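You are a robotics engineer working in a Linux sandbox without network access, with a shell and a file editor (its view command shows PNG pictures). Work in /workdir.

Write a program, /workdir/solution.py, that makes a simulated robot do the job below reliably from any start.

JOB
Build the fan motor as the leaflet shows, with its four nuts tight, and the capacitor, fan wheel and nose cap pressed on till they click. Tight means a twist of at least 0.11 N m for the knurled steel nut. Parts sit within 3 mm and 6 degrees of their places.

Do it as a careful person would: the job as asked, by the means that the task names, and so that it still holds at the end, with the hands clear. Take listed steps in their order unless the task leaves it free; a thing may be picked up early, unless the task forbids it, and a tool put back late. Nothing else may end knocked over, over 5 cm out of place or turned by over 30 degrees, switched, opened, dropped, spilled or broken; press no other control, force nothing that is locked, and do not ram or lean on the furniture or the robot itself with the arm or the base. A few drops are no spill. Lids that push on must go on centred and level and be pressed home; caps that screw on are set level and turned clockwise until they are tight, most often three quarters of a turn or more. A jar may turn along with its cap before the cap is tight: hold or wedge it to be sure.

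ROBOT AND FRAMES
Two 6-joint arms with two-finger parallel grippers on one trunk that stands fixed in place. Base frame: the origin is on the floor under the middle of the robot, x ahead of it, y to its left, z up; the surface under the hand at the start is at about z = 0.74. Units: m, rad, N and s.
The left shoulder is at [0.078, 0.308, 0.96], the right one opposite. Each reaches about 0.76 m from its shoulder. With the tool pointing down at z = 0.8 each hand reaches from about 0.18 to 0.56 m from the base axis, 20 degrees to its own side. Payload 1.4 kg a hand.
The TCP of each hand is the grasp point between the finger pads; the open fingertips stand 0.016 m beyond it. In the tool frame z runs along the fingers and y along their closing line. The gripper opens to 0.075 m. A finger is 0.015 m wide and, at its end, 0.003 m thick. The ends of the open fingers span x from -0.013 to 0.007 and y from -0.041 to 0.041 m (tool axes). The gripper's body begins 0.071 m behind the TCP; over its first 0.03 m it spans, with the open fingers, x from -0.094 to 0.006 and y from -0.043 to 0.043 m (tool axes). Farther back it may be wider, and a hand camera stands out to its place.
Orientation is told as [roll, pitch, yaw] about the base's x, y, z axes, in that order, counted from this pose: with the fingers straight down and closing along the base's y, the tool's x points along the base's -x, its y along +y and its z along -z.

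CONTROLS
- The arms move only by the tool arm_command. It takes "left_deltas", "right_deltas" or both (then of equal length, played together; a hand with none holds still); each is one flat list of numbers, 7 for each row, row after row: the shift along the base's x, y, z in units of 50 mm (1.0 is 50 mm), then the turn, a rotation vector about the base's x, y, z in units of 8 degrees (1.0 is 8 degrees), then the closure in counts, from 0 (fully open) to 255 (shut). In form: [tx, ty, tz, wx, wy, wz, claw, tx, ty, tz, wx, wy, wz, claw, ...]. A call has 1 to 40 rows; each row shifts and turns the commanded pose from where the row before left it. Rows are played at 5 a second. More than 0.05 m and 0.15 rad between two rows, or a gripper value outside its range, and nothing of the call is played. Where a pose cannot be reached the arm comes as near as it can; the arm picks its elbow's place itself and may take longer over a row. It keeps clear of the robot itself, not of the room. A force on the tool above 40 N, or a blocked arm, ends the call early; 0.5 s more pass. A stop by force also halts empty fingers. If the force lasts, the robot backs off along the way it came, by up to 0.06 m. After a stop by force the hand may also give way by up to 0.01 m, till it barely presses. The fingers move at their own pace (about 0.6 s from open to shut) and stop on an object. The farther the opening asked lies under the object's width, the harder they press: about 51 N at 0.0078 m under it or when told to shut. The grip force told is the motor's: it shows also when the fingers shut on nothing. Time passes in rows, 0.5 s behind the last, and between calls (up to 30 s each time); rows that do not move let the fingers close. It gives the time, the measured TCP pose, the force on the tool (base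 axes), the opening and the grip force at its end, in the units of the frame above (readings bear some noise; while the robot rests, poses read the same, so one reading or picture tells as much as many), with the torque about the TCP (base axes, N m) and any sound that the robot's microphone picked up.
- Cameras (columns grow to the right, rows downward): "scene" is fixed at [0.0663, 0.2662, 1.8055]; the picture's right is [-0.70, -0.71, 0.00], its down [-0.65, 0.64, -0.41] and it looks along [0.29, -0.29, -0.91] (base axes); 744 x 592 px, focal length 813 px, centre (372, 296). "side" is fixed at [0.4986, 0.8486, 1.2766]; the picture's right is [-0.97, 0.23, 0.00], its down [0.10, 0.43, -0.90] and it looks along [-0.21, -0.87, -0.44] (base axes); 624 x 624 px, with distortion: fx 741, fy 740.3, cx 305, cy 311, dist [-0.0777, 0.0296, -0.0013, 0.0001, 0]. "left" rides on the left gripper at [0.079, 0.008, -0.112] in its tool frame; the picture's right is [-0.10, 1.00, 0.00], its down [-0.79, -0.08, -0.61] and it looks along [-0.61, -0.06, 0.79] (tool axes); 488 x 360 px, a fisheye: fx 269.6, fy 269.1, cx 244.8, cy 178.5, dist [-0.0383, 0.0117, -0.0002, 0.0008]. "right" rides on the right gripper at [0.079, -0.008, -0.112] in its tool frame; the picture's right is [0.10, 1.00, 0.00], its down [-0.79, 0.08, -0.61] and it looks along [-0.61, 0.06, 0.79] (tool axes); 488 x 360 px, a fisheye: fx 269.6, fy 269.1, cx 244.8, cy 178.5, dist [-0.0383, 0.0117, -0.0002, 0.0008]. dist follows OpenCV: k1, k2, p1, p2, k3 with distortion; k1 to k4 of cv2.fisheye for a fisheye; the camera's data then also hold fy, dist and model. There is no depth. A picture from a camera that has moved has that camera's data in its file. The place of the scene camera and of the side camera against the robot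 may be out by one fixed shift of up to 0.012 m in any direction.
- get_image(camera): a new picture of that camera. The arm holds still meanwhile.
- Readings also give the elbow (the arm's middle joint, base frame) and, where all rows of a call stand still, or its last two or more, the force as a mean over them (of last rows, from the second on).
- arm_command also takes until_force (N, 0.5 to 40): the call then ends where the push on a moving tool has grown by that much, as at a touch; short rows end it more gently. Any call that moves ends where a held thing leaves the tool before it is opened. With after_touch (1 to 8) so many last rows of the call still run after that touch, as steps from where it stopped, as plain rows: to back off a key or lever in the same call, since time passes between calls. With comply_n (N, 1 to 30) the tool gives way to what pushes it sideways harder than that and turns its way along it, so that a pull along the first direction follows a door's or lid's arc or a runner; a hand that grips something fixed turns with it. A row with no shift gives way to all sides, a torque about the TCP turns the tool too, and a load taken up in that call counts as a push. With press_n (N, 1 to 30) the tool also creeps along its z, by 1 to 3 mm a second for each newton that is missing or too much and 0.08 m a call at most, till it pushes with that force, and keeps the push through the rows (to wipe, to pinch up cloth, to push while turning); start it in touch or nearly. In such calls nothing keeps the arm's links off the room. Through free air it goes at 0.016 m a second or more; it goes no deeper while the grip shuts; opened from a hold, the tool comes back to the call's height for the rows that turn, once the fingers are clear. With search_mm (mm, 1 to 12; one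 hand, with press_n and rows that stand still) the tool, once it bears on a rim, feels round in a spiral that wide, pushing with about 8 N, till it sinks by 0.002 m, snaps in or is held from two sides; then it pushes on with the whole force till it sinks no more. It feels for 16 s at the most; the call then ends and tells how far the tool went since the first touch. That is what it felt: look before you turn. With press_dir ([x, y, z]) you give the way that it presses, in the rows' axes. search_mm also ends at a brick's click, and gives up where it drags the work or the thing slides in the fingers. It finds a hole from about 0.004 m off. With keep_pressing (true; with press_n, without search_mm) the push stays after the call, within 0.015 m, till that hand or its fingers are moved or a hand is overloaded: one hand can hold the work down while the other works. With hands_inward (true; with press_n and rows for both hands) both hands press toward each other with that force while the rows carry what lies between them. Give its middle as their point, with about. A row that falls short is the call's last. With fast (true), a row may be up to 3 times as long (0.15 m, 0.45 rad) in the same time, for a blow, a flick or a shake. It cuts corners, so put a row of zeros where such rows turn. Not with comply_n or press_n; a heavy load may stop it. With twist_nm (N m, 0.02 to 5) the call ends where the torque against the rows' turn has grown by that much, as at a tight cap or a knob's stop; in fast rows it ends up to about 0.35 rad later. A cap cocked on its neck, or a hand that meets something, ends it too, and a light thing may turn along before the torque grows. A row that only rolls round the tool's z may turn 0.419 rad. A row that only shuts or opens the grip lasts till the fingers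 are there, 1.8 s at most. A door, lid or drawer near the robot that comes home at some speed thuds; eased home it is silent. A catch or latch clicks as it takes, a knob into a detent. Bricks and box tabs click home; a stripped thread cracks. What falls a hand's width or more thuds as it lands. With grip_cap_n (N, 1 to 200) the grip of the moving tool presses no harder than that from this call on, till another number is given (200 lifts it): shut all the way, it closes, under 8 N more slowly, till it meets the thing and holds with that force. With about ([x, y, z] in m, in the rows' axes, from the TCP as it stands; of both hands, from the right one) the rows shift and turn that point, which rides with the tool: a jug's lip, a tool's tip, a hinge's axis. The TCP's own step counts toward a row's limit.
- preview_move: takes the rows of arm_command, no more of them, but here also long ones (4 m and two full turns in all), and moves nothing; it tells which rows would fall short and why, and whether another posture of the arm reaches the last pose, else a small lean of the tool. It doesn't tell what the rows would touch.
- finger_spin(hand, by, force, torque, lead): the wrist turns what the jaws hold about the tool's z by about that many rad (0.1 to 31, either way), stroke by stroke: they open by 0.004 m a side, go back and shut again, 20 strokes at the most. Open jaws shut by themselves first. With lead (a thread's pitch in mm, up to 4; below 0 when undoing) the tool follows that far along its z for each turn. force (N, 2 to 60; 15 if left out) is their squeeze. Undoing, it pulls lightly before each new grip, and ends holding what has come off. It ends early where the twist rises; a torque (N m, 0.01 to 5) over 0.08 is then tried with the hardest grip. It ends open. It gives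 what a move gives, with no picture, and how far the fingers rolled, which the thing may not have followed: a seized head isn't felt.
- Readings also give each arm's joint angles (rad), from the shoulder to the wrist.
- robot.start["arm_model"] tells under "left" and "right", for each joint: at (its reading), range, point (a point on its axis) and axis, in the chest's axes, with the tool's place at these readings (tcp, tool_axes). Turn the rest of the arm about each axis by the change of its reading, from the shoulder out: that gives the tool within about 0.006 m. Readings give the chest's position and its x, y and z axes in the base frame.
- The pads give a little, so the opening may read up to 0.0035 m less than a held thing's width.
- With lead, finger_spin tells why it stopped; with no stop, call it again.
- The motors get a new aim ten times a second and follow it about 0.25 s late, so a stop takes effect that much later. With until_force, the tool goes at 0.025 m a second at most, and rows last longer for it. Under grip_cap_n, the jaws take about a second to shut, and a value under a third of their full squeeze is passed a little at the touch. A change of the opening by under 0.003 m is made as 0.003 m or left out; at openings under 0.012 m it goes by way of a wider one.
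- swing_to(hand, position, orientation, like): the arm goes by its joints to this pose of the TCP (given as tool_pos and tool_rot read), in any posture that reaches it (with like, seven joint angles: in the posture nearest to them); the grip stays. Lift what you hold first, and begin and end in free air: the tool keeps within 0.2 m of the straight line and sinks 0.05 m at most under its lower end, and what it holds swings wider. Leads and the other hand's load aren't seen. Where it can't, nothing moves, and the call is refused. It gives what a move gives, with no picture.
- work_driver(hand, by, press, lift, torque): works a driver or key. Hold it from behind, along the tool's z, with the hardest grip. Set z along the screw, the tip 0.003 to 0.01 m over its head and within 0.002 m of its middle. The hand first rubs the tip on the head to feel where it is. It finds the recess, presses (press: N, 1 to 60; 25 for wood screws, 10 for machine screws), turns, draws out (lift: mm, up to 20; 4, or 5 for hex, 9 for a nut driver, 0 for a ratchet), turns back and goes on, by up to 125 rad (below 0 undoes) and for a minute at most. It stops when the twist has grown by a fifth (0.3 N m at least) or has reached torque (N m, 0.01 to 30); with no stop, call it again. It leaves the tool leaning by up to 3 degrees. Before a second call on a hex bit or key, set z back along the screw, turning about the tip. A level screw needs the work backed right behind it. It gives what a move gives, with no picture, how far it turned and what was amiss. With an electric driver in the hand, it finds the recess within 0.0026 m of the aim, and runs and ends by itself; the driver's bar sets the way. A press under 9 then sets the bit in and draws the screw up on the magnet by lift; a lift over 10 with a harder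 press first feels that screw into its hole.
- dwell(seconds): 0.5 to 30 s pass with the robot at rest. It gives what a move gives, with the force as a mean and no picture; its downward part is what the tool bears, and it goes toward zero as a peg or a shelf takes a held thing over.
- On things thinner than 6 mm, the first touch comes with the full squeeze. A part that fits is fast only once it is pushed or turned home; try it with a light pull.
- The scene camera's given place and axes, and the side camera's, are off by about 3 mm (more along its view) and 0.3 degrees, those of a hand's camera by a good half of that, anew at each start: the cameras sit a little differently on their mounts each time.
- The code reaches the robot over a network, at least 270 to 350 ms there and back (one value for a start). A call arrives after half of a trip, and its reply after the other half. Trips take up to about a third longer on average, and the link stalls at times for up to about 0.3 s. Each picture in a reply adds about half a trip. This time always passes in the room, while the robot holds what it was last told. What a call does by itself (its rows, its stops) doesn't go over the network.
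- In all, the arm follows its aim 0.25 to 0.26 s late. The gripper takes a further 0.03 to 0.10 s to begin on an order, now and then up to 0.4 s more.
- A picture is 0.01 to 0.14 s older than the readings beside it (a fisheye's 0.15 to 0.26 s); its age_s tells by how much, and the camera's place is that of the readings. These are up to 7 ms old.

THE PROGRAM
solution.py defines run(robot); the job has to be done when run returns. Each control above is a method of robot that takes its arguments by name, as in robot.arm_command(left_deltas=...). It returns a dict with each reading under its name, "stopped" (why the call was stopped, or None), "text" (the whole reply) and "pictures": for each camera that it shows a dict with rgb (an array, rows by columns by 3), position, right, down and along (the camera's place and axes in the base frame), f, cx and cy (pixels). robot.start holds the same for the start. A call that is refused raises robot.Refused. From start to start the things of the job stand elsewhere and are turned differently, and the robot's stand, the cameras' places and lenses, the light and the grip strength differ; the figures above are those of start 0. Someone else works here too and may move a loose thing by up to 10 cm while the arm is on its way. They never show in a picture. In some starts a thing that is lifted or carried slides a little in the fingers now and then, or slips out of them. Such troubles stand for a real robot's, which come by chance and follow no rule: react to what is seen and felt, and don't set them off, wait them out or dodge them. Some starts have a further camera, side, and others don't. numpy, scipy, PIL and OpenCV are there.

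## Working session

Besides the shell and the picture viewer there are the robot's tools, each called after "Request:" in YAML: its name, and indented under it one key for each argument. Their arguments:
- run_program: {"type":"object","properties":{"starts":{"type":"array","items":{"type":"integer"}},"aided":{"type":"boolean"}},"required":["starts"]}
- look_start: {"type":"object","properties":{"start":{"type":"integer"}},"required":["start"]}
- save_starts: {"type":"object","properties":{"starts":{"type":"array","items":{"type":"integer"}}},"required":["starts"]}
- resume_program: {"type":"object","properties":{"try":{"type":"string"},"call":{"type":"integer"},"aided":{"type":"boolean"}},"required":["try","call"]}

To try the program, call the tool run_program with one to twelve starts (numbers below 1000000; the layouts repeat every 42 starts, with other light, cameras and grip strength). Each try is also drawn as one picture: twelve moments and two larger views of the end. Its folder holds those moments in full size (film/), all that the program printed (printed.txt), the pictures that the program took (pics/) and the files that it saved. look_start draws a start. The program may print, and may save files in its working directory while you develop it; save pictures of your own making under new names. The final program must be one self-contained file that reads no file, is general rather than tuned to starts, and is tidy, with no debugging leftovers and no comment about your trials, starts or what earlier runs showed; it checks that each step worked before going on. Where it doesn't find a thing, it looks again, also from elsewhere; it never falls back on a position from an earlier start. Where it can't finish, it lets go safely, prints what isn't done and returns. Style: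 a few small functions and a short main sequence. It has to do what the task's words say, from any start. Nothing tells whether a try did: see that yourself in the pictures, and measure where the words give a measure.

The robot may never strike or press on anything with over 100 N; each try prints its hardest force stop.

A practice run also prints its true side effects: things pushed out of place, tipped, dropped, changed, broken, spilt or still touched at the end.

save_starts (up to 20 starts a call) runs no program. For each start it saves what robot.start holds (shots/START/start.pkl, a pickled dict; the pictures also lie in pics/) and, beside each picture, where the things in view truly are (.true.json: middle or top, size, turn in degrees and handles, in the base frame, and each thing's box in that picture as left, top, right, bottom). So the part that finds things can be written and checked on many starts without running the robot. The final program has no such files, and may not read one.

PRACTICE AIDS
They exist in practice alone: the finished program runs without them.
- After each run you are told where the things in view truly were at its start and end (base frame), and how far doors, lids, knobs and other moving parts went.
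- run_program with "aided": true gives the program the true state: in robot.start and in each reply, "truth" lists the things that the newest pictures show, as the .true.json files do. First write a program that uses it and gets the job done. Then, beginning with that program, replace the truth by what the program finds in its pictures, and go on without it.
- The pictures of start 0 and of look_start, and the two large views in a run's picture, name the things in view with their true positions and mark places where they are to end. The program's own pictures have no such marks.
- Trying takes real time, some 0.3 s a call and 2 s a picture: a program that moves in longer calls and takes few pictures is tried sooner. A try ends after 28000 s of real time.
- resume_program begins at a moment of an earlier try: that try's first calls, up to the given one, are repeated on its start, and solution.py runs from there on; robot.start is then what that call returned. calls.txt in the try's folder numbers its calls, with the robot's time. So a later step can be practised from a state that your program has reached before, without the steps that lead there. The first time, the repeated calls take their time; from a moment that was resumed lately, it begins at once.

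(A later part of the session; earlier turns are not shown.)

Request:
run_program:
  starts: [724790,509032,464480,601444,728118,370300,191429,356201,176761,562852,7446,713005]
  aided: false

```text
start 724790: the program ran to its end; ended at 1247 s after 385 calls; force stops 0; side effects: none; picture: runs/040_start724790/film.png
truly, at the start (base frame, m): bronze bush middle [0.528, -0.113, 0.759], turned 16.0 degrees; oil felt ring middle [0.429, -0.02, 0.762], turned -90.0 degrees; wound motor core middle [0.484, 0.09, 0.769], turned -90.0 degrees; motor rotor middle [0.299, 0.003, 0.813], turned -122.0 degrees; red shaft collar middle [0.486, 0.006, 0.757], turned -107.0 degrees; black stud sleeve middle [0.371, 0.186, 0.76], turned 144.0 degrees; black stud sleeve middle [0.288, -0.176, 0.76], turned -62.0 degrees; black stud sleeve middle [0.397, 0.023, 0.76], turned 104.0 degrees; black stud sleeve middle [0.288, -0.067, 0.76], turned -31.0 degrees; bearing plate middle [0.499, -0.33, 0.769], turned -90.0 degrees; knurled steel nut middle [0.245, -0.317, 0.758], turned 153.0 degrees; knurled steel nut middle [0.41, -0.368, 0.758], turned -4.0 degrees; knurled steel nut middle [0.34, -0.543, 0.758], turned -41.0 degrees; knurled steel nut middle [0.355, -0.402, 0.758], turned 88.0 degrees; black run capacitor middle [0.386, -0.313, 0.77], turned -90.0 degrees; teal fan wheel middle [0.449, -0.497, 0.769], turned -89.0 degrees
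truly, at the end (base frame, m): bronze bush middle [0.446, -0.146, 0.769], turned 62.0 degrees; oil felt ring middle [0.433, -0.006, 0.762], turned -89.0 degrees; wound motor core middle [0.485, 0.109, 0.769], turned -88.0 degrees; motor rotor middle [0.35, 0.103, 0.768], turned 18.0 degrees; red shaft collar middle [0.489, 0.028, 0.757], turned -106.0 degrees; black stud sleeve middle [0.37, 0.203, 0.76], turned 145.0 degrees; black stud sleeve middle [0.296, -0.151, 0.76], turned -61.0 degrees; black stud sleeve middle [0.4, 0.043, 0.76], turned 105.0 degrees; black stud sleeve middle [0.293, -0.047, 0.76], turned -31.0 degrees; bearing plate middle [0.51, -0.288, 0.768], turned -100.0 degrees; knurled steel nut middle [0.211, -0.311, 0.747], turned -166.0 degrees; knurled steel nut middle [0.417, -0.352, 0.758], turned -4.0 degrees; knurled steel nut middle [0.351, -0.519, 0.758], turned -17.0 degrees; knurled steel nut middle [0.364, -0.385, 0.758], turned 178.0 degrees; black run capacitor middle [0.356, -0.309, 0.769], turned -90.0 degrees; teal fan wheel middle [0.478, -0.479, 0.768], turned -90.0 degrees
trying again: the motor has moved
trying again: no hand can take the capacitor to its place
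trying again: no hand can take the capacitor to its place
trying again: the fingers missed the capacitor
trying again: the capacitor is not where it was
stopped: no capacitor is to be seen - not done: capacitor, felt ring, core, rotor, red collar, sleeve, sleeve, sleeve, sleeve, bearing plate, nut, nut, nut, nut, fan wheel, nose cap

start 509032: the program ran to its end; ended at 2262 s after 876 calls; force stops 0; side effects: none; picture: runs/040_start509032/film.png
truly, at the start (base frame, m): bronze bush middle [0.496, -0.069, 0.759], turned -177.0 degrees; oil felt ring middle [0.429, -0.02, 0.762], turned -90.0 degrees; wound motor core middle [0.286, 0.042, 0.769], turned -124.0 degrees; motor rotor middle [0.397, 0.105, 0.813], turned 50.0 degrees; red shaft collar middle [0.353, -0.134, 0.757], turned -64.0 degrees; black stud sleeve middle [0.305, 0.208, 0.76], turned -99.0 degrees; black stud sleeve middle [0.356, 0.043, 0.76], turned 28.0 degrees; black stud sleeve middle [0.353, 0.081, 0.76], turned -15.0 degrees; black stud sleeve middle [0.309, -0.216, 0.76], turned 149.0 degrees; bearing plate middle [0.499, -0.33, 0.769], turned -90.0 degrees; knurled steel nut middle [0.249, -0.283, 0.758], turned -154.0 degrees; knurled steel nut middle [0.252, -0.466, 0.758], turned 176.0 degrees; knurled steel nut middle [0.349, -0.416, 0.758], turned -70.0 degrees; knurled steel nut middle [0.286, -0.582, 0.747], turned 145.0 degrees; black run capacitor middle [0.298, -0.319, 0.758], turned -175.0 degrees; teal fan wheel middle [0.408, -0.557, 0.764], turned 175.0 degrees
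truly, at the end (base frame, m): bronze bush middle [0.439, -0.159, 0.769], turned -162.0 degrees; oil felt ring middle [0.439, -0.159, 0.772], turned 90.0 degrees; wound motor core middle [0.439, -0.159, 0.796], turned -90.0 degrees; motor rotor middle [0.439, -0.159, 0.825], turned -10.0 degrees; red shaft collar middle [0.439, -0.159, 0.813], turned -66.0 degrees; black stud sleeve middle [0.417, -0.188, 0.814], turned -128.0 degrees; black stud sleeve middle [0.418, -0.129, 0.814], turned 8.0 degrees; black stud sleeve middle [0.46, -0.129, 0.814], turned -2.0 degrees; black stud sleeve middle [0.459, -0.189, 0.814], turned 77.0 degrees; bearing plate middle [0.439, -0.159, 0.831], turned -91.0 degrees; knurled steel nut middle [0.418, -0.129, 0.834], turned 102.0 degrees; knurled steel nut middle [0.46, -0.129, 0.834], turned -108.0 degrees; knurled steel nut middle [0.46, -0.189, 0.834], turned -134.0 degrees; knurled steel nut middle [0.418, -0.189, 0.834], turned -94.0 degrees; black run capacitor middle [0.439, -0.227, 0.78], turned 90.0 degrees; teal fan wheel middle [0.439, -0.167, 0.868], turned -90.0 degrees
trying again: the sleeve is not where it was

start 464480: the program ran to its end; ended at 2401 s after 993 calls; force stops 0; side effects: none; picture: runs/040_start464480/film.png
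truly, at the start (base frame, m): bronze bush middle [0.441, 0.049, 0.759], turned -19.0 degrees; oil felt ring middle [0.479, 0.08, 0.762], turned -90.0 degrees; wound motor core middle [0.512, 0.166, 0.769], turned -4.0 degrees; motor rotor middle [0.401, 0.157, 0.813], turned 2.0 degrees; red shaft collar middle [0.594, -0.074, 0.757], turned -117.0 degrees; black stud sleeve middle [0.481, 0.309, 0.76], turned -167.0 degrees; black stud sleeve middle [0.413, 0.206, 0.76], turned 37.0 degrees; black stud sleeve middle [0.372, -0.074, 0.76], turned 51.0 degrees; black stud sleeve middle [0.398, 0.112, 0.76], turned -173.0 degrees; bearing plate middle [0.549, -0.23, 0.769], turned -90.0 degrees; knurled steel nut middle [0.48, -0.204, 0.758], turned -148.0 degrees; knurled steel nut middle [0.31, -0.236, 0.758], turned -32.0 degrees; knurled steel nut middle [0.393, -0.311, 0.758], turned -52.0 degrees; knurled steel nut middle [0.399, -0.465, 0.758], turned 58.0 degrees; black run capacitor middle [0.297, -0.051, 0.758], turned -176.0 degrees; teal fan wheel middle [0.501, -0.434, 0.766], turned 91.0 degrees
truly, at the end (base frame, m): bronze bush middle [0.489, -0.06, 0.769], turned -17.0 degrees; oil felt ring middle [0.488, -0.06, 0.772], turned -106.0 degrees; wound motor core middle [0.489, -0.06, 0.796], turned -90.0 degrees; motor rotor middle [0.489, -0.06, 0.825], turned -29.0 degrees; red shaft collar middle [0.489, -0.06, 0.813], turned -90.0 degrees; black stud sleeve middle [0.469, -0.031, 0.814], turned 133.0 degrees; black stud sleeve middle [0.468, -0.089, 0.814], turned 49.0 degrees; black stud sleeve middle [0.509, -0.09, 0.814], turned -26.0 degrees; black stud sleeve middle [0.51, -0.031, 0.814], turned -174.0 degrees; bearing plate middle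 [0.489, -0.06, 0.831], turned -91.0 degrees; knurled steel nut middle [0.51, -0.09, 0.834], turned 145.0 degrees; knurled steel nut middle [0.468, -0.03, 0.834], turned -121.0 degrees; knurled steel nut middle [0.51, -0.03, 0.834], turned -44.0 degrees; knurled steel nut middle [0.468, -0.09, 0.834], turned 41.0 degrees; black run capacitor middle [0.489, -0.128, 0.779], turned 90.0 degrees; teal fan wheel middle [0.483, -0.056, 0.868], turned 150.0 degrees
trying again: the sleeve is not where it was

start 601444: the program ran to its end; ended at 2246 s after 932 calls; force stops 0; side effects: none; picture: runs/040_start601444/film.png
truly, at the start (base frame, m): bronze bush middle [0.469, 0.039, 0.759], turned 84.0 degrees; oil felt ring middle [0.479, 0.08, 0.762], turned -90.0 degrees; wound motor core middle [0.56, 0.209, 0.769], turned 63.0 degrees; motor rotor middle [0.335, -0.047, 0.813], turned 97.0 degrees; red shaft collar middle [0.529, 0.085, 0.757], turned 110.0 degrees; black stud sleeve middle [0.378, 0.235, 0.76], turned 44.0 degrees; black stud sleeve middle [0.405, 0.159, 0.76], turned 28.0 degrees; black stud sleeve middle [0.413, 0.118, 0.76], turned -152.0 degrees; black stud sleeve middle [0.356, -0.133, 0.76], turned 89.0 degrees; bearing plate middle [0.549, -0.23, 0.769], turned -90.0 degrees; knurled steel nut middle [0.295, -0.188, 0.758], turned -33.0 degrees; knurled steel nut middle [0.303, -0.319, 0.758], turned 39.0 degrees; knurled steel nut middle [0.563, -0.349, 0.758], turned 35.0 degrees; knurled steel nut middle [0.427, -0.445, 0.758], turned 173.0 degrees; black run capacitor middle [0.449, -0.215, 0.769], turned -90.0 degrees; teal fan wheel middle [0.453, -0.354, 0.765], turned 91.0 degrees
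truly, at the end (base frame, m): bronze bush middle [0.49, -0.059, 0.769], turned 66.0 degrees; oil felt ring middle [0.489, -0.06, 0.772], turned -89.0 degrees; wound motor core middle [0.489, -0.059, 0.796], turned -91.0 degrees; motor rotor middle [0.49, -0.059, 0.825], turned 85.0 degrees; red shaft collar middle [0.489, -0.059, 0.813], turned 129.0 degrees; black stud sleeve middle [0.469, -0.089, 0.814], turned 32.0 degrees; black stud sleeve middle [0.469, -0.029, 0.814], turned 16.0 degrees; black stud sleeve middle [0.51, -0.089, 0.814], turned 115.0 degrees; black stud sleeve middle [0.511, -0.03, 0.814], turned 104.0 degrees; bearing plate middle [0.49, -0.059, 0.831], turned -91.0 degrees; knurled steel nut middle [0.469, -0.03, 0.834], turned -131.0 degrees; knurled steel nut middle [0.51, -0.09, 0.834], turned -16.0 degrees; knurled steel nut middle [0.511, -0.03, 0.834], turned 131.0 degrees; knurled steel nut middle [0.468, -0.09, 0.834], turned 179.0 degrees; black run capacitor middle [0.489, -0.128, 0.78], turned -91.0 degrees; teal fan wheel middle [0.483, -0.055, 0.868], turned 150.0 degrees
trying again: the arm does not get there

start 728118: the program ran to its end; ended at 2448 s after 935 calls; force stops 0; side effects: none; picture: runs/040_start728118/film.png
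truly, at the start (base frame, m): bronze bush middle [0.522, 0.063, 0.759], turned 116.0 degrees; oil felt ring middle [0.429, 0.13, 0.762], turned -90.0 degrees; wound motor core middle [0.484, 0.24, 0.769], turned -90.0 degrees; motor rotor middle [0.383, 0.201, 0.813], turned -90.0 degrees; red shaft collar middle [0.539, -0.025, 0.757], turned -148.0 degrees; black stud sleeve middle [0.546, 0.307, 0.76], turned -18.0 degrees; black stud sleeve middle [0.297, 0.017, 0.76], turned 37.0 degrees; black stud sleeve middle [0.311, 0.135, 0.76], turned 75.0 degrees; black stud sleeve middle [0.445, 0.169, 0.76], turned 5.0 degrees; bearing plate middle [0.499, -0.18, 0.769], turned -90.0 degrees; knurled steel nut middle [0.319, -0.161, 0.758], turned -45.0 degrees; knurled steel nut middle [0.266, -0.44, 0.747], turned 164.0 degrees; knurled steel nut middle [0.404, -0.302, 0.758], turned -178.0 degrees; knurled steel nut middle [0.325, -0.415, 0.758], turned -122.0 degrees; black run capacitor middle [0.237, -0.14, 0.756], turned 180.0 degrees; teal fan wheel middle [0.428, -0.433, 0.762], turned -87.0 degrees
truly, at the end (base frame, m): bronze bush middle [0.439, -0.01, 0.769], turned 87.0 degrees; oil felt ring middle [0.439, -0.01, 0.772], turned 90.0 degrees; wound motor core middle [0.439, -0.009, 0.796], turned -90.0 degrees; motor rotor middle [0.439, -0.01, 0.825], turned -123.0 degrees; red shaft collar middle [0.439, -0.01, 0.813], turned -136.0 degrees; black stud sleeve middle [0.46, 0.02, 0.814], turned -109.0 degrees; black stud sleeve middle [0.459, -0.04, 0.814], turned -54.0 degrees; black stud sleeve middle [0.418, 0.021, 0.814], turned 72.0 degrees; black stud sleeve middle [0.418, -0.039, 0.814], turned 4.0 degrees; bearing plate middle [0.439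, -0.01, 0.831], turned -91.0 degrees; knurled steel nut middle [0.418, -0.04, 0.834], turned -117.0 degrees; knurled steel nut middle [0.419, 0.02, 0.834], turned -129.0 degrees; knurled steel nut middle [0.461, 0.02, 0.834], turned -158.0 degrees; knurled steel nut middle [0.46, -0.04, 0.834], turned 172.0 degrees; black run capacitor middle [0.439, -0.078, 0.78], turned 90.0 degrees; teal fan wheel middle [0.446, -0.006, 0.868], turned 29.0 degrees
trying again: the sleeve is not where it was

start 370300: the program ran to its end; ended at 2519 s after 1028 calls; force stops 0; side effects: none; picture: runs/040_start370300/film.png
truly, at the start (base frame, m): bronze bush middle [0.466, -0.044, 0.759], turned 109.0 degrees; oil felt ring middle [0.529, 0.03, 0.762], turned -90.0 degrees; wound motor core middle [0.614, 0.124, 0.769], turned -70.0 degrees; motor rotor middle [0.515, 0.134, 0.813], turned -174.0 degrees; red shaft collar middle [0.471, -0.084, 0.757], turned -54.0 degrees; black stud sleeve middle [0.476, 0.235, 0.76], turned -134.0 degrees; black stud sleeve middle [0.426, 0.138, 0.76], turned -62.0 degrees; black stud sleeve middle [0.394, -0.12, 0.76], turned 104.0 degrees; black stud sleeve middle [0.447, 0.066, 0.76], turned 74.0 degrees; bearing plate middle [0.599, -0.28, 0.769], turned -90.0 degrees; knurled steel nut middle [0.369, -0.268, 0.758], turned 5.0 degrees; knurled steel nut middle [0.477, -0.325, 0.758], turned -145.0 degrees; knurled steel nut middle [0.414, -0.361, 0.758], turned 163.0 degrees; knurled steel nut middle [0.462, -0.538, 0.747], turned -160.0 degrees; black run capacitor middle [0.328, -0.182, 0.751], turned -180.0 degrees; teal fan wheel middle [0.581, -0.425, 0.768], turned -180.0 degrees
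truly, at the end (base frame, m): bronze bush middle [0.54, -0.11, 0.769], turned 110.0 degrees; oil felt ring middle [0.54, -0.11, 0.772], turned -116.0 degrees; wound motor core middle [0.54, -0.11, 0.796], turned -91.0 degrees; motor rotor middle [0.54, -0.11, 0.825], turned 174.0 degrees; red shaft collar middle [0.54, -0.11, 0.813], turned -95.0 degrees; black stud sleeve middle [0.561, -0.08, 0.814], turned -163.0 degrees; black stud sleeve middle [0.519, -0.139, 0.814], turned -66.0 degrees; black stud sleeve middle [0.56, -0.14, 0.814], turned -64.0 degrees; black stud sleeve middle [0.52, -0.08, 0.814], turned -5.0 degrees; bearing plate middle [0.541, -0.11, 0.831], turned -91.0 degrees; knurled steel nut middle [0.52, -0.079, 0.834], turned -21.0 degrees; knurled steel nut middle [0.519, -0.139, 0.834], turned 153.0 degrees; knurled steel nut middle [0.561, -0.14, 0.834], turned -165.0 degrees; knurled steel nut middle [0.562, -0.08, 0.834], turned -57.0 degrees; black run capacitor middle [0.54, -0.178, 0.78], turned 89.0 degrees; teal fan wheel middle [0.534, -0.106, 0.868], turned 149.0 degrees

start 191429: the program ran to its end; ended at 2600 s after 1003 calls; force stops 0; side effects: none; picture: runs/040_start191429/film.png
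truly, at the start (base frame, m): bronze bush middle [0.548, 0.026, 0.759], turned 21.0 degrees; oil felt ring middle [0.479, 0.08, 0.762], turned -90.0 degrees; wound motor core middle [0.345, 0.075, 0.769], turned -155.0 degrees; motor rotor middle [0.4, 0.2, 0.813], turned 140.0 degrees; red shaft collar middle [0.555, -0.071, 0.757], turned -136.0 degrees; black stud sleeve middle [0.457, 0.254, 0.76], turned -147.0 degrees; black stud sleeve middle [0.333, -0.127, 0.76], turned -41.0 degrees; black stud sleeve middle [0.355, -0.181, 0.76], turned -164.0 degrees; black stud sleeve middle [0.464, 0.137, 0.76], turned -120.0 degrees; bearing plate middle [0.549, -0.23, 0.769], turned -90.0 degrees; knurled steel nut middle [0.367, -0.214, 0.758], turned -157.0 degrees; knurled steel nut middle [0.274, -0.41, 0.747], turned 100.0 degrees; knurled steel nut middle [0.355, -0.333, 0.758], turned 8.0 degrees; knurled steel nut middle [0.466, -0.485, 0.747], turned -8.0 degrees; black run capacitor middle [0.449, -0.215, 0.769], turned -90.0 degrees; teal fan wheel middle [0.499, -0.378, 0.77], turned -90.0 degrees
truly, at the end (base frame, m): bronze bush middle [0.49, -0.061, 0.769], turned -5.0 degrees; oil felt ring middle [0.489, -0.061, 0.772], turned -108.0 degrees; wound motor core middle [0.489, -0.061, 0.796], turned -90.0 degrees; motor rotor middle [0.49, -0.061, 0.825], turned 102.0 degrees; red shaft collar middle [0.49, -0.061, 0.813], turned -178.0 degrees; black stud sleeve middle [0.469, -0.03, 0.814], turned -176.0 degrees; black stud sleeve middle [0.51, -0.03, 0.814], turned -10.0 degrees; black stud sleeve middle [0.468, -0.09, 0.814], turned -154.0 degrees; black stud sleeve middle [0.51, -0.09, 0.814], turned -72.0 degrees; bearing plate middle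 [0.49, -0.061, 0.831], turned -91.0 degrees; knurled steel nut middle [0.469, -0.03, 0.834], turned 149.0 degrees; knurled steel nut middle [0.468, -0.09, 0.834], turned -43.0 degrees; knurled steel nut middle [0.51, -0.091, 0.834], turned -95.0 degrees; knurled steel nut middle [0.511, -0.031, 0.834], turned -91.0 degrees; black run capacitor middle [0.489, -0.128, 0.78], turned -90.0 degrees; teal fan wheel middle [0.49, -0.069, 0.868], turned -90.0 degrees
trying again: the nut lies in another way
trying again: the nut lies in another way
trying again: the nut lies in another way

start 356201: the program ran to its end; ended at 2290 s after 871 calls; force stops 0; side effects: none; picture: runs/040_start356201/film.png
truly, at the start (base frame, m): bronze bush middle [0.477, 0.03, 0.759], turned 56.0 degrees; oil felt ring middle [0.379, 0.13, 0.762], turned -90.0 degrees; wound motor core middle [0.434, 0.24, 0.769], turned -90.0 degrees; motor rotor middle [0.234, -0.025, 0.813], turned -90.0 degrees; red shaft collar middle [0.339, 0.101, 0.757], turned 136.0 degrees; black stud sleeve middle [0.33, 0.371, 0.76], turned 118.0 degrees; black stud sleeve middle [0.336, 0.221, 0.76], turned -158.0 degrees; black stud sleeve middle [0.246, 0.206, 0.76], turned 21.0 degrees; black stud sleeve middle [0.273, 0.123, 0.76], turned -30.0 degrees; bearing plate middle [0.449, -0.18, 0.769], turned -90.0 degrees; knurled steel nut middle [0.195, -0.107, 0.758], turned -134.0 degrees; knurled steel nut middle [0.381, -0.218, 0.758], turned 133.0 degrees; knurled steel nut middle [0.263, -0.248, 0.758], turned -57.0 degrees; knurled steel nut middle [0.259, -0.416, 0.758], turned -67.0 degrees; black run capacitor middle [0.349, -0.165, 0.769], turned -90.0 degrees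; teal fan wheel middle [0.399, -0.328, 0.77], turned -90.0 degrees
truly, at the end (base frame, m): bronze bush middle [0.389, -0.009, 0.769], turned 27.0 degrees; oil felt ring middle [0.389, -0.009, 0.772], turned 90.0 degrees; wound motor core middle [0.389, -0.009, 0.796], turned -90.0 degrees; motor rotor middle [0.389, -0.009, 0.825], turned -106.0 degrees; red shaft collar middle [0.389, -0.009, 0.813], turned 149.0 degrees; black stud sleeve middle [0.368, -0.039, 0.814], turned -33.0 degrees; black stud sleeve middle [0.368, 0.02, 0.814], turned 81.0 degrees; black stud sleeve middle [0.41, 0.021, 0.814], turned 66.0 degrees; black stud sleeve middle [0.409, -0.039, 0.814], turned 0.0 degrees; bearing plate middle [0.389, -0.009, 0.831], turned -91.0 degrees; knurled steel nut middle [0.41, -0.04, 0.834], turned -118.0 degrees; knurled steel nut middle [0.368, 0.021, 0.834], turned 91.0 degrees; knurled steel nut middle [0.41, 0.02, 0.834], turned -121.0 degrees; knurled steel nut middle [0.368, -0.039, 0.834], turned 17.0 degrees; black run capacitor middle [0.389, -0.078, 0.78], turned -90.0 degrees; teal fan wheel middle [0.389, -0.016, 0.868], turned -90.0 degrees

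start 176761: the program ran to its end; ended at 2380 s after 1009 calls; force stops 0; side effects: none; picture: runs/040_start176761/film.png
truly, at the start (base frame, m): bronze bush middle [0.441, -0.049, 0.759], turned 137.0 degrees; oil felt ring middle [0.529, 0.08, 0.762], turned -90.0 degrees; wound motor core middle [0.594, 0.22, 0.769], turned -139.0 degrees; motor rotor middle [0.393, 0.116, 0.813], turned 156.0 degrees; red shaft collar middle [0.593, 0.078, 0.757], turned -121.0 degrees; black stud sleeve middle [0.393, 0.267, 0.76], turned -18.0 degrees; black stud sleeve middle [0.371, -0.126, 0.76], turned 34.0 degrees; black stud sleeve middle [0.428, -0.099, 0.76], turned -63.0 degrees; black stud sleeve middle [0.454, 0.132, 0.76], turned 71.0 degrees; bearing plate middle [0.599, -0.23, 0.769], turned -90.0 degrees; knurled steel nut middle [0.432, -0.217, 0.758], turned -122.0 degrees; knurled steel nut middle [0.334, -0.417, 0.747], turned 140.0 degrees; knurled steel nut middle [0.391, -0.455, 0.758], turned 157.0 degrees; knurled steel nut middle [0.468, -0.484, 0.747], turned 2.0 degrees; black run capacitor middle [0.499, -0.215, 0.769], turned -90.0 degrees; teal fan wheel middle [0.549, -0.378, 0.77], turned -90.0 degrees
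truly, at the end (base frame, m): bronze bush middle [0.54, -0.06, 0.769], turned 135.0 degrees; oil felt ring middle [0.54, -0.06, 0.772], turned -91.0 degrees; wound motor core middle [0.54, -0.061, 0.796], turned -91.0 degrees; motor rotor middle [0.541, -0.06, 0.825], turned 123.0 degrees; red shaft collar middle [0.541, -0.059, 0.813], turned -120.0 degrees; black stud sleeve middle [0.519, -0.089, 0.814], turned -18.0 degrees; black stud sleeve middle [0.52, -0.03, 0.814], turned 49.0 degrees; black stud sleeve middle [0.562, -0.03, 0.814], turned -65.0 degrees; black stud sleeve middle [0.56, -0.089, 0.814], turned 102.0 degrees; bearing plate middle [0.541, -0.06, 0.831], turned -91.0 degrees; knurled steel nut middle [0.561, -0.03, 0.834], turned -155.0 degrees; knurled steel nut middle [0.519, -0.03, 0.834], turned 120.0 degrees; knurled steel nut middle [0.561, -0.09, 0.834], turned -138.0 degrees; knurled steel nut middle [0.519, -0.09, 0.834], turned 103.0 degrees; black run capacitor middle [0.539, -0.128, 0.78], turned -91.0 degrees; teal fan wheel middle [0.541, -0.067, 0.868], turned -91.0 degrees

start 562852: the program ran to its end; ended at 2518 s after 1082 calls; force stops 0; side effects: none; picture: runs/040_start562852/film.png
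truly, at the start (base frame, m): bronze bush middle [0.447, -0.107, 0.759], turned -137.0 degrees; oil felt ring middle [0.529, 0.08, 0.762], turned -90.0 degrees; wound motor core middle [0.625, 0.197, 0.769], turned 151.0 degrees; motor rotor middle [0.373, 0.128, 0.813], turned -63.0 degrees; red shaft collar middle [0.457, -0.056, 0.757], turned 128.0 degrees; black stud sleeve middle [0.544, 0.252, 0.76], turned -163.0 degrees; black stud sleeve middle [0.432, 0.208, 0.76], turned -89.0 degrees; black stud sleeve middle [0.37, 0.031, 0.76], turned 106.0 degrees; black stud sleeve middle [0.419, 0.102, 0.76], turned 5.0 degrees; bearing plate middle [0.599, -0.23, 0.769], turned -90.0 degrees; knurled steel nut middle [0.438, -0.215, 0.758], turned -144.0 degrees; knurled steel nut middle [0.486, -0.278, 0.758], turned -137.0 degrees; knurled steel nut middle [0.534, -0.484, 0.747], turned 151.0 degrees; knurled steel nut middle [0.405, -0.434, 0.758], turned 26.0 degrees; black run capacitor middle [0.499, -0.215, 0.769], turned -90.0 degrees; teal fan wheel middle [0.549, -0.378, 0.77], turned -90.0 degrees
truly, at the end (base frame, m): bronze bush middle [0.539, -0.061, 0.769], turned -120.0 degrees; oil felt ring middle [0.539, -0.061, 0.772], turned -90.0 degrees; wound motor core middle [0.539, -0.061, 0.796], turned -90.0 degrees; motor rotor middle [0.54, -0.061, 0.825], turned -94.0 degrees; red shaft collar middle [0.539, -0.061, 0.813], turned 123.0 degrees; black stud sleeve middle [0.561, -0.031, 0.814], turned 164.0 degrees; black stud sleeve middle [0.518, -0.091, 0.814], turned -137.0 degrees; black stud sleeve middle [0.518, -0.031, 0.814], turned 121.0 degrees; black stud sleeve middle [0.559, -0.091, 0.814], turned 20.0 degrees; bearing plate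 middle [0.54, -0.061, 0.831], turned -91.0 degrees; knurled steel nut middle [0.56, -0.091, 0.834], turned -133.0 degrees; knurled steel nut middle [0.518, -0.091, 0.834], turned -139.0 degrees; knurled steel nut middle [0.518, -0.031, 0.834], turned -133.0 degrees; knurled steel nut middle [0.56, -0.031, 0.834], turned 33.0 degrees; black run capacitor middle [0.539, -0.129, 0.78], turned -90.0 degrees; teal fan wheel middle [0.54, -0.068, 0.868], turned -90.0 degrees
trying again: the hand is pushed aside as it turns a nut
trying again: the hand is pushed aside as it turns a nut

start 7446: the program ran to its end; ended at 2564 s after 1053 calls; force stops 0; side effects: none; picture: runs/040_start7446/film.png
truly, at the start (base frame, m): bronze bush middle [0.641, 0.106, 0.759], turned -165.0 degrees; oil felt ring middle [0.529, 0.08, 0.762], turned -90.0 degrees; wound motor core middle [0.597, 0.219, 0.769], turned -112.0 degrees; motor rotor middle [0.418, 0.121, 0.813], turned 31.0 degrees; red shaft collar middle [0.628, 0.048, 0.757], turned 66.0 degrees; black stud sleeve middle [0.554, 0.301, 0.76], turned 28.0 degrees; black stud sleeve middle [0.382, 0.017, 0.76], turned 20.0 degrees; black stud sleeve middle [0.433, -0.038, 0.76], turned 35.0 degrees; black stud sleeve middle [0.419, 0.025, 0.76], turned 18.0 degrees; bearing plate middle [0.599, -0.23, 0.769], turned -90.0 degrees; knurled steel nut middle [0.35, -0.141, 0.758], turned 51.0 degrees; knurled steel nut middle [0.35, -0.284, 0.758], turned -62.0 degrees; knurled steel nut middle [0.374, -0.338, 0.758], turned 79.0 degrees; knurled steel nut middle [0.443, -0.451, 0.758], turned 141.0 degrees; black run capacitor middle [0.499, -0.215, 0.769], turned -90.0 degrees; teal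 fan wheel middle [0.554, -0.442, 0.764], turned 86.0 degrees
truly, at the end (base frame, m): bronze bush middle [0.541, -0.06, 0.769], turned 149.0 degrees; oil felt ring middle [0.54, -0.06, 0.772], turned -90.0 degrees; wound motor core middle [0.541, -0.06, 0.796], turned -90.0 degrees; motor rotor middle [0.541, -0.06, 0.825], turned 15.0 degrees; red shaft collar middle [0.54, -0.06, 0.813], turned 81.0 degrees; black stud sleeve middle [0.519, -0.089, 0.814], turned -6.0 degrees; black stud sleeve middle [0.52, -0.029, 0.814], turned 48.0 degrees; black stud sleeve middle [0.561, -0.089, 0.814], turned -174.0 degrees; black stud sleeve middle [0.561, -0.029, 0.814], turned 1.0 degrees; bearing plate middle [0.541, -0.06, 0.831], turned -90.0 degrees; knurled steel nut middle [0.561, -0.09, 0.834], turned -21.0 degrees; knurled steel nut middle [0.519, -0.029, 0.834], turned -122.0 degrees; knurled steel nut middle [0.561, -0.03, 0.834], turned 75.0 degrees; knurled steel nut middle [0.519, -0.089, 0.834], turned 166.0 degrees; black run capacitor middle [0.54, -0.128, 0.78], turned -90.0 degrees; teal fan wheel middle [0.534, -0.056, 0.868], turned 150.0 degrees
trying again: the sleeve is not where it was

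start 713005: the program ran to its end; ended at 922 s after 367 calls; force stops 0; side effects: fan rotor on the floor; picture: runs/040_start713005/film.png
truly, at the start (base frame, m): bronze bush middle [0.633, 0.058, 0.759], turned -146.0 degrees; oil felt ring middle [0.529, 0.08, 0.762], turned -90.0 degrees; wound motor core middle [0.585, 0.181, 0.769], turned 56.0 degrees; motor rotor middle [0.416, 0.011, 0.813], turned -114.0 degrees; red shaft collar middle [0.441, -0.05, 0.757], turned -60.0 degrees; black stud sleeve middle [0.407, 0.312, 0.76], turned -141.0 degrees; black stud sleeve middle [0.373, 0.063, 0.76], turned 30.0 degrees; black stud sleeve middle [0.58, 0.112, 0.76], turned -14.0 degrees; black stud sleeve middle [0.436, 0.159, 0.76], turned 1.0 degrees; bearing plate middle [0.599, -0.23, 0.769], turned -90.0 degrees; knurled steel nut middle [0.336, -0.093, 0.747], turned 96.0 degrees; knurled steel nut middle [0.422, -0.278, 0.758], turned 104.0 degrees; knurled steel nut middle [0.486, -0.487, 0.747], turned 138.0 degrees; knurled steel nut middle [0.378, -0.485, 0.747], turned -147.0 degrees; black run capacitor middle [0.459, -0.219, 0.758], turned 9.0 degrees; teal fan wheel middle [0.549, -0.378, 0.77], turned -90.0 degrees
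truly, at the end (base frame, m): bronze bush middle [0.414, 0.014, 0.769], turned -49.0 degrees; oil felt ring middle [0.414, 0.015, 0.772], turned 42.0 degrees; wound motor core middle [0.414, 0.015, 0.796], turned 41.0 degrees; motor rotor middle [0.726, -0.476, 0.017], turned -74.0 degrees; red shaft collar middle [0.441, -0.05, 0.757], turned -60.0 degrees; black stud sleeve middle [0.407, 0.312, 0.76], turned -141.0 degrees; black stud sleeve middle [0.373, 0.063, 0.76], turned 30.0 degrees; black stud sleeve middle [0.58, 0.112, 0.76], turned -13.0 degrees; black stud sleeve middle [0.436, 0.159, 0.76], turned 1.0 degrees; bearing plate middle [0.599, -0.23, 0.769], turned -90.0 degrees; knurled steel nut middle [0.336, -0.093, 0.747], turned 96.0 degrees; knurled steel nut middle [0.422, -0.278, 0.758], turned 104.0 degrees; knurled steel nut middle [0.486, -0.487, 0.747], turned 138.0 degrees; knurled steel nut middle [0.378, -0.485, 0.747], turned -147.0 degrees; black run capacitor middle [0.465, 0.059, 0.78], turned -139.0 degrees; teal fan wheel middle [0.549, -0.377, 0.77], turned -90.0 degrees
trying again: the rotor is not where it was
stopped: no rotor is to be seen - not done: rotor, red collar, sleeve, sleeve, sleeve, sleeve, bearing plate, nut, nut, nut, nut, fan wheel, nose cap
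```

```bash
cd /workdir && cp -r src src_040 2>/dev/null; ls runs | grep ^040; cat runs/040_start724790/log.txt | cut -c1-220 | head -150
```

```text
040_start176761
040_start191429
040_start356201
040_start370300
040_start464480
040_start509032
040_start562852
040_start601444
040_start713005
040_start724790
040_start728118
040_start7446
   look q 0.12 n 196 [26.5, 27.7, -21.5, -0.4, 1.8, -1.1]
   look q 0.25 n 255 [45.1, 18.1, 12.1, -0.2, -2.9, 1.8]
   look q 0.17 n 290 [1.1, -21.8, -2.1, 0.6, -1.2, -0.6]
   look q 0.15 n 374 [-3.1, -54.5, -2.4, -0.0, -0.7, 0.5]
   look q 0.14 n 763 [-37.8, 23.2, 3.3, -0.4, -0.3, 1.6]
   look q 0.39 n 299 [43.4, 36.3, -5.9, 0.6, -5.6, 1.7]
   look q 0.74 n 386 [57.7, 12.9, 3.2, 0.2, -2.2, 1.6]
   look q 0.36 n 410 [23.3, -11.6, 33.9, -0.3, -2.6, 1.1]
   look q 0.20 n 662 [42.3, -10.9, -3.5, -1.3, -5.4, 0.1]
   look q 0.20 n 780 [40.1, 3.3, -13.4, 0.4, -6.8, 1.7]
   look q 0.40 n 250 [-26.5, 9.8, -3.9, 0.4, -3.3, 1.6]
   look q 0.74 n 386 [-22.4, 10.6, -0.0, 0.2, -2.3, 1.6]
   look q 0.74 n 384 [-20.3, -69.4, -0.2, 0.2, -2.3, 1.6]
   look q 0.26 n 658 [-21.0, -19.6, -0.5, -0.0, -2.3, 1.3]
   look q 0.21 n 781 [-13.8, 0.1, 8.2, -0.1, -0.2, 1.4]
   look q 0.09 n 196 [-41.6, -16.4, -19.8, -5.2, 3.0, -6.0]
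   look q 0.75 n 388 [-101.9, 8.6, -2.9, 0.2, -2.2, 1.6]
   look q 0.27 n 468 [-22.1, -65.2, -18.4, -2.4, 4.1, -0.6]
   look q 0.17 n 488 [57.9, -16.7, -15.0, -0.7, -1.3, 2.2]
   look q 0.15 n 656 [-17.4, 10.3, -3.1, 1.9, 1.1, 0.5]
   look q 0.20 n 325 [-4.4, -9.4, 6.8, -0.4, -0.4, -0.3]
   look q 0.20 n 448 [-36.9, 12.8, 1.1, 0.5, -3.3, 0.9]
   look q 0.16 n 539 [-30.6, 48.9, -0.1, 2.2, 3.9, 2.0]
   look q 0.21 n 480 [-21.0, -27.6, -5.5, 1.4, -2.9, 2.1]
   look q 0.11 n 213 [44.4, -6.6, -3.9, -0.9, -5.7, 1.9]
   look q 0.14 n 943 [-29.0, 17.6, 4.0, -0.4, -4.6, -4.0]
   look q 0.13 n 948 [-18.6, -3.6, -11.4, 3.3, -3.2, -2.8]
   look q 0.11 n 880 [-36.3, 7.2, -2.7, -1.0, -0.8, -0.7]
   look q 0.08 n 599 [-38.7, 42.5, -2.3, 4.7, -2.4, 1.4]
   look q 0.10 n 640 [-50.9, 0.1, 0.9, -1.8, 2.9, 0.2]
   look q 0.26 n 844 [4.0, 1.4, 20.2, 2.4, -4.9, -3.8]
   look q 0.33 n 611 [18.1, 37.6, 41.7, 2.1, -1.2, -3.9]
   look q 0.26 n 667 [7.7, 17.7, 25.4, 2.2, -4.1, -3.9]
   look q 0.22 n 691 [-0.8, 28.5, 11.4, 2.3, -7.0, -3.8]
   look q 0.20 n 610 [-2.5, 29.8, 8.8, 2.4, -7.5, -3.8]
   look q 0.37 n 774 [-20.5, 34.4, -5.9, 2.3, -2.5, -3.9]
   look q 0.66 n 604 [-20.1, 14.0, -0.1, 2.0, -1.6, -4.0]
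   look q 0.65 n 603 [-25.6, -65.6, -3.1, 2.0, -1.7, -4.0]
   look q 0.35 n 539 [-22.5, -27.7, -1.8, 2.3, -1.6, -3.9]
   look q 0.29 n 595 [-21.6, -11.7, -5.0, 2.5, -1.9, -3.8]
   look q 0.20 n 454 [58.4, -12.7, 8.9, 1.1, -0.1, -2.5]
   look q 0.15 n 650 [-109.5, 6.3, -8.9, 3.1, -1.7, -3.7]
   look q 0.54 n 626 [-105.9, -64.5, -8.5, 2.4, -1.9, -3.9]
   look q 0.10 n 592 [-101.0, 1.8, 4.3, 2.7, 0.8, -3.5]
   look q 0.16 n 469 [-11.1, 36.5, -1.1, 1.1, 5.4, -5.7]
   look q 0.22 n 381 [-5.7, 50.5, 6.3, 3.7, 0.2, 0.8]
   look q 0.22 n 356 [-9.9, -5.0, 11.3, 1.9, 0.5, 0.1]
   look q 0.18 n 202 [20.7, 19.8, 6.2, -2.5, 0.6, 0.2]
   look q 0.18 n 202 [-1.4, -17.2, -6.4, -2.8, -0.5, -3.0]
   look q 0.18 n 171 [3.9, 3.2, -6.3, -6.1, -2.0, -6.3]
===== 00bush
   cross ends [20. 20.] margin 2.0 top 0.248
   cross ends [20. 20.] margin 2.0 top 0.215
   look q 0.72 n 269 [-8.3, -3.3, 4.4, -1.3, 0.8, -0.0]
   cross ends [20. 20.] margin 2.0 top 0.180
   look q 0.62 n 705 [0.5, -1.5, -0.8, -0.4, -0.3, -0.1]
   cross ends [20. 20.] margin 2.0 top 0.249
   cross ends [20. 20.] margin 2.0 top 0.249
   look q 0.71 n 499 [-3.4, 5.1, -1.2, 1.4, 0.1, -0.0]
   cross ends [20. 20.] margin 2.0 top 0.250
   cross ends [20. 20.] margin 2.0 top 0.247
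   look q 0.63 n 490 [-0.8, -1.2, -1.0, -0.0, 0.1, 0.0]
   cross ends [20. 20.] margin 2.0 top 0.249
   cross ends [20. 20.] margin 2.0 top 0.251
   look q 0.59 n 575 [-0.3, 0.1, -2.6, -0.1, 0.2, 0.0]
   cross ends [20. 20.] margin 2.0 top 0.183
   look q 0.62 n 1056 [0.3, 0.4, -0.7, 0.1, 0.1, 0.2]
   cross ends [20. 20.] margin 2.0 top 0.180
   look q 0.58 n 1025 [0.4, 0.6, -0.1, -0.1, 0.3, 0.1]
   cross ends [20. 20.] margin 2.0 top 0.180
   look q 0.66 n 542 [-0.4, 0.5, 0.3, -0.0, 0.2, 0.2]
   cross ends [20. 20.] margin 2.0 top 0.180
   look q 0.61 n 674 [0.6, -0.0, 1.0, -0.2, -0.3, 0.1]
   cross ends [20. 20.] margin 2.0 top 0.180
   look q 0.62 n 771 [0.3, 0.2, 0.3, 0.0, 0.1, 0.0]
   cross ends [20. 20.] margin 2.0 top 0.181
   look q 0.50 n 261 [-0.9, 0.2, 1.9, -0.2, -0.2, 0.3]
   cross ends [20. 20.] margin 2.0 top 0.180
   look q 0.62 n 182 [0.7, -1.2, 0.4, -0.1, 0.1, -0.2]
  ends nut 0.57 41.1 | 0.38 29.2 |
  ends nut 0.55 38.6 | 0.45 39.7 |
  ends nut 0.46 18.6 | 0.38 19.5 |
  found bearing plate at [60.0, -170.0, 11.0] tilt 0 yaw 0 q 0.63
  found felt ring at [-10.0, 140.0, 10.0] tilt 0 yaw 0 q 0.70
  found fan wheel at [10.0, -329.0, 17.0] tilt 5 yaw 120 q 0.73
  found core at [44.0, 250.0, 18.0] tilt 0 yaw 0 q 0.68
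  found bronze bush at [90.0, 47.0, 10.0] tilt 0 yaw 0 q 0.68
  found red collar at [47.0, 166.0, 7.0] tilt 0 yaw 0 q 0.66
  found capacitor at [-53.0, -153.0, 22.0] tilt 2 yaw 1 q 0.52
  found sleeve at [-42.0, 183.0, 9.0] tilt 0 yaw 0 q 0.61
  found sleeve at [-68.0, 345.0, 9.0] tilt 0 yaw 0 q 0.59
  found sleeve at [-151.0, -16.0, 9.0] tilt 0 yaw 0 q 0.56
  found sleeve at [-151.0, 93.0, 9.0] tilt 0 yaw 0 q 0.53
  found nut at [-29.0, -208.0, 8.0] tilt 0 yaw 0 q 0.58
  found nut at [-99.0, -382.0, 8.0] tilt 0 yaw 0 q 0.55
  found rotor at [-140.0, 163.0, 34.0] tilt 0 yaw 0 q 0.68
  found nose cap at [-160.0, -422.0, 2.0] tilt 0 yaw 0 q 0.60
  found nut at [-194.0, -157.0, 8.0] tilt 0 yaw 0 q 0.48
CHECKPOINT survey30 call 30 t 84.3 real 280 cpu 46
MOVE seat 3.3 bronze bush at [90.0, 47.0, 10.0] tilt 0 yaw 0 right head 0 lean 20 q [0.4, 0.9, -0.2, 0.5, -0.1, 0.4] -> right head 45 lean 19 q [0.3, 0.5, 0.4, 0.3, 0.2, -0.4] 
   cross ends [20. 20.] margin 2.0 top 0.180
   look q 0.56 n 683 [0.5, -0.2, -0.9, 0.2, -0.1, 0.1]
  refit bronze bush q 0.74 n 44 [-0.1, -0.9, -0.0, 0.0, -0.0, 0.3]
  other   own 0.60
   settle [-0.8, -0.7, -0.0] lead [ 0.1  0.3 -0.1 -0.2 -0.2  0.1]
   look q 0.47 n 695 [0.5, 1.2, 0.3, 0.0, 0.1, 0.1]
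  refit bronze bush q 0.74 n 49 [0.2, 0.0, -0.0, -0.0, -0.0, 0.2]
   settle [0.6, 0.0, 1.0] lead [ 0.   0.   0.4 -0.6 -0.1 -0.2]
  gap 14.3 force 51.5
   look q 0.51 n 699 [-0.9, 0.6, -0.3, 0.1, 0.3, 0.2]
  refit bronze bush q 0.78 n 39 [-0.4, 0.0, -0.5, 0.0, -1.2, 0.0]
  hold off plan [-0.6, 0.0, -0.4, 0.0, -1.3, 0.1]
   look q 0.54 n 666 [0.8, -1.0, 0.9, -0.0, -0.2, -0.2]
   motor q 0.50 n 357 [-0.1, -0.2, -0.0, 0.0, 0.0, 0.2] [0.0, 0.0, 0.0, 0.0, 0.0, 0.0]
  watch firm 0.75 n 40 [-0.1, -0.0, -0.1, 0.0, -0.0, -0.0] slid 0.75 [-0.1, -0.0, -0.2, 0.0, -0.1, -0.1]
   cross ends [20. 20.] margin 2.0 top 0.174
   look q 0.57 n 1029 [-0.3, 0.7, -0.3, 0.0, -0.0, -0.1]
   motor q 0.55 n 645 [0.0, 0.0, -0.0, 0.0, 0.0, -0.3] [-0.1, -0.2, -0.0, 0.0, 0.0, 0.2]
  watch firm 0.75 n 39 [-0.0, -0.0, -0.1, 0.1, -0.0, 0.0] slid 0.78 [-0.0, 0.0, -0.1, 0.5, -0.5, 0.1]
   look q 0.51 n 1168 [-1.0, 0.8, -0.1, 0.0, 0.2, 0.1]
   motor q 0.54 n 882 [0.0, 0.1, 0.0, 0.0, 0.0, 0.1] [-0.1, -0.1, -0.0, 0.0, 0.0, -0.1]
  watch firm 0.68 n 27 [-0.0, -0.0, 0.0, 0.0, -0.0, 0.0] slid 0.69 [-0.0, -0.1, 0.1, 0.5, -0.5, 0.1]
   settle [-0.1, 0.5, 1.2] lead [ 0.2  0.   0.4 -0.6  0.2  0. ]
   look q 0.49 n 1203 [-0.3, 0.4, -0.1, 0.1, 0.2, 0.1]
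   motor q 0.53 n 908 [-0.0, 0.1, -0.0, 0.0, 0.0, 0.1] [-0.1, -0.0, -0.0, 0.0, 0.0, -0.0]
  watch firm 0.80 n 26 [-0.0, -0.0, 0.0, 0.0, -0.0, -0.0] slid 0.82 [-0.0, -0.1, 0.1, 0.9, -0.9, 0.1]
   settle [0.5, -0.4, 0.0] lead [ 0.1  0.   0.4 -0.6  0.2  0. ]
  hover [0. 0.] [-0.5, 0.4, 9.9, -0.0, 0.0, 0.1]
  sink to 2.0 [0.2, 0.4, 1.4, 0.1, -0.2, 0.1] [2.9 0.4 0.6]
   look q 0.51 n 1184 [-0.2, 0.1, 0.4, -0.0, 0.2, 0.1]
   motor q 0.54 n 909 [0.0, 0.1, 0.0, 0.0, 0.0, 0.0] [-0.1, 0.1, -0.0, 0.0, 0.0, 0.1]
  watch firm 0.78 n 21 [0.0, 0.0, 0.1, 0.0, -0.0, -0.0] slid 0.81 [-0.0, 0.0, 0.2, 0.5, -0.5, -0.0]
   look q 0.54 n 1179 [0.3, -0.9, 0.4, 0.0, -0.1, -0.2]
   motor q 0.57 n 897 [0.0, 0.0, -0.0, 0.0, 0.0, -0.1] [-0.0, 0.1, -0.0, 0.0, 0.0, 0.1]
  seated q 0.60 n 22 lift -0.5 [0.1, -0.1, -0.5, 0.1, 0.0, 0.0]
CHECKPOINT 00bush call 57 t 161.5 real 384 cpu 64
===== 01capacitor
MOVE seat 1.1 capacitor at [-53.0, -153.0, 22.0] tilt 2 yaw 1 right head 1 lean 20 q [-0.1, 0.3, 0.7, 0.2, 0.1, -0.0] -> right head 0 lean 20 q [0.2, 0.4, 0.5, 0.3, -0.0, 0.2] 
   cross ends [ 8.9 14.5] margin 2.0 top 0.166
   look q 0.53 n 928 [-0.1, 0.6, -0.2, 0.1, -0.0, 0.1]
  refit capacitor q 0.81 n 59 [-0.3, 0.1, -0.0, -0.1, 0.2, -0.9]
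  other   own 0.69
   settle [0.3, -0.0, 0.3] lead [ 0.1  0.2  0.2 -0.6 -0.5  0.2]
   look q 0.52 n 918 [-0.3, -0.2, -0.2, 0.1, -0.0, 0.0]
  refit capacitor q 0.71 n 66 [0.2, -0.3, 0.0, -0.7, -0.2, -0.7]
   settle [0.5, -0.3, 0.8] lead [-0.   0.2  0.  -0.4 -0.4  0.1]
  gap 14.0 force 51.4
   look q 0.52 n 880 [0.0, -0.0, 0.1, 0.0, -0.1, 0.1]
  refit capacitor q 0.56 n 51 [0.3, -0.1, 0.6, -0.1, -1.1, 0.0]
  hold off plan [-1.5, 0.0, -1.0, 0.1, -1.0, -0.1]
```

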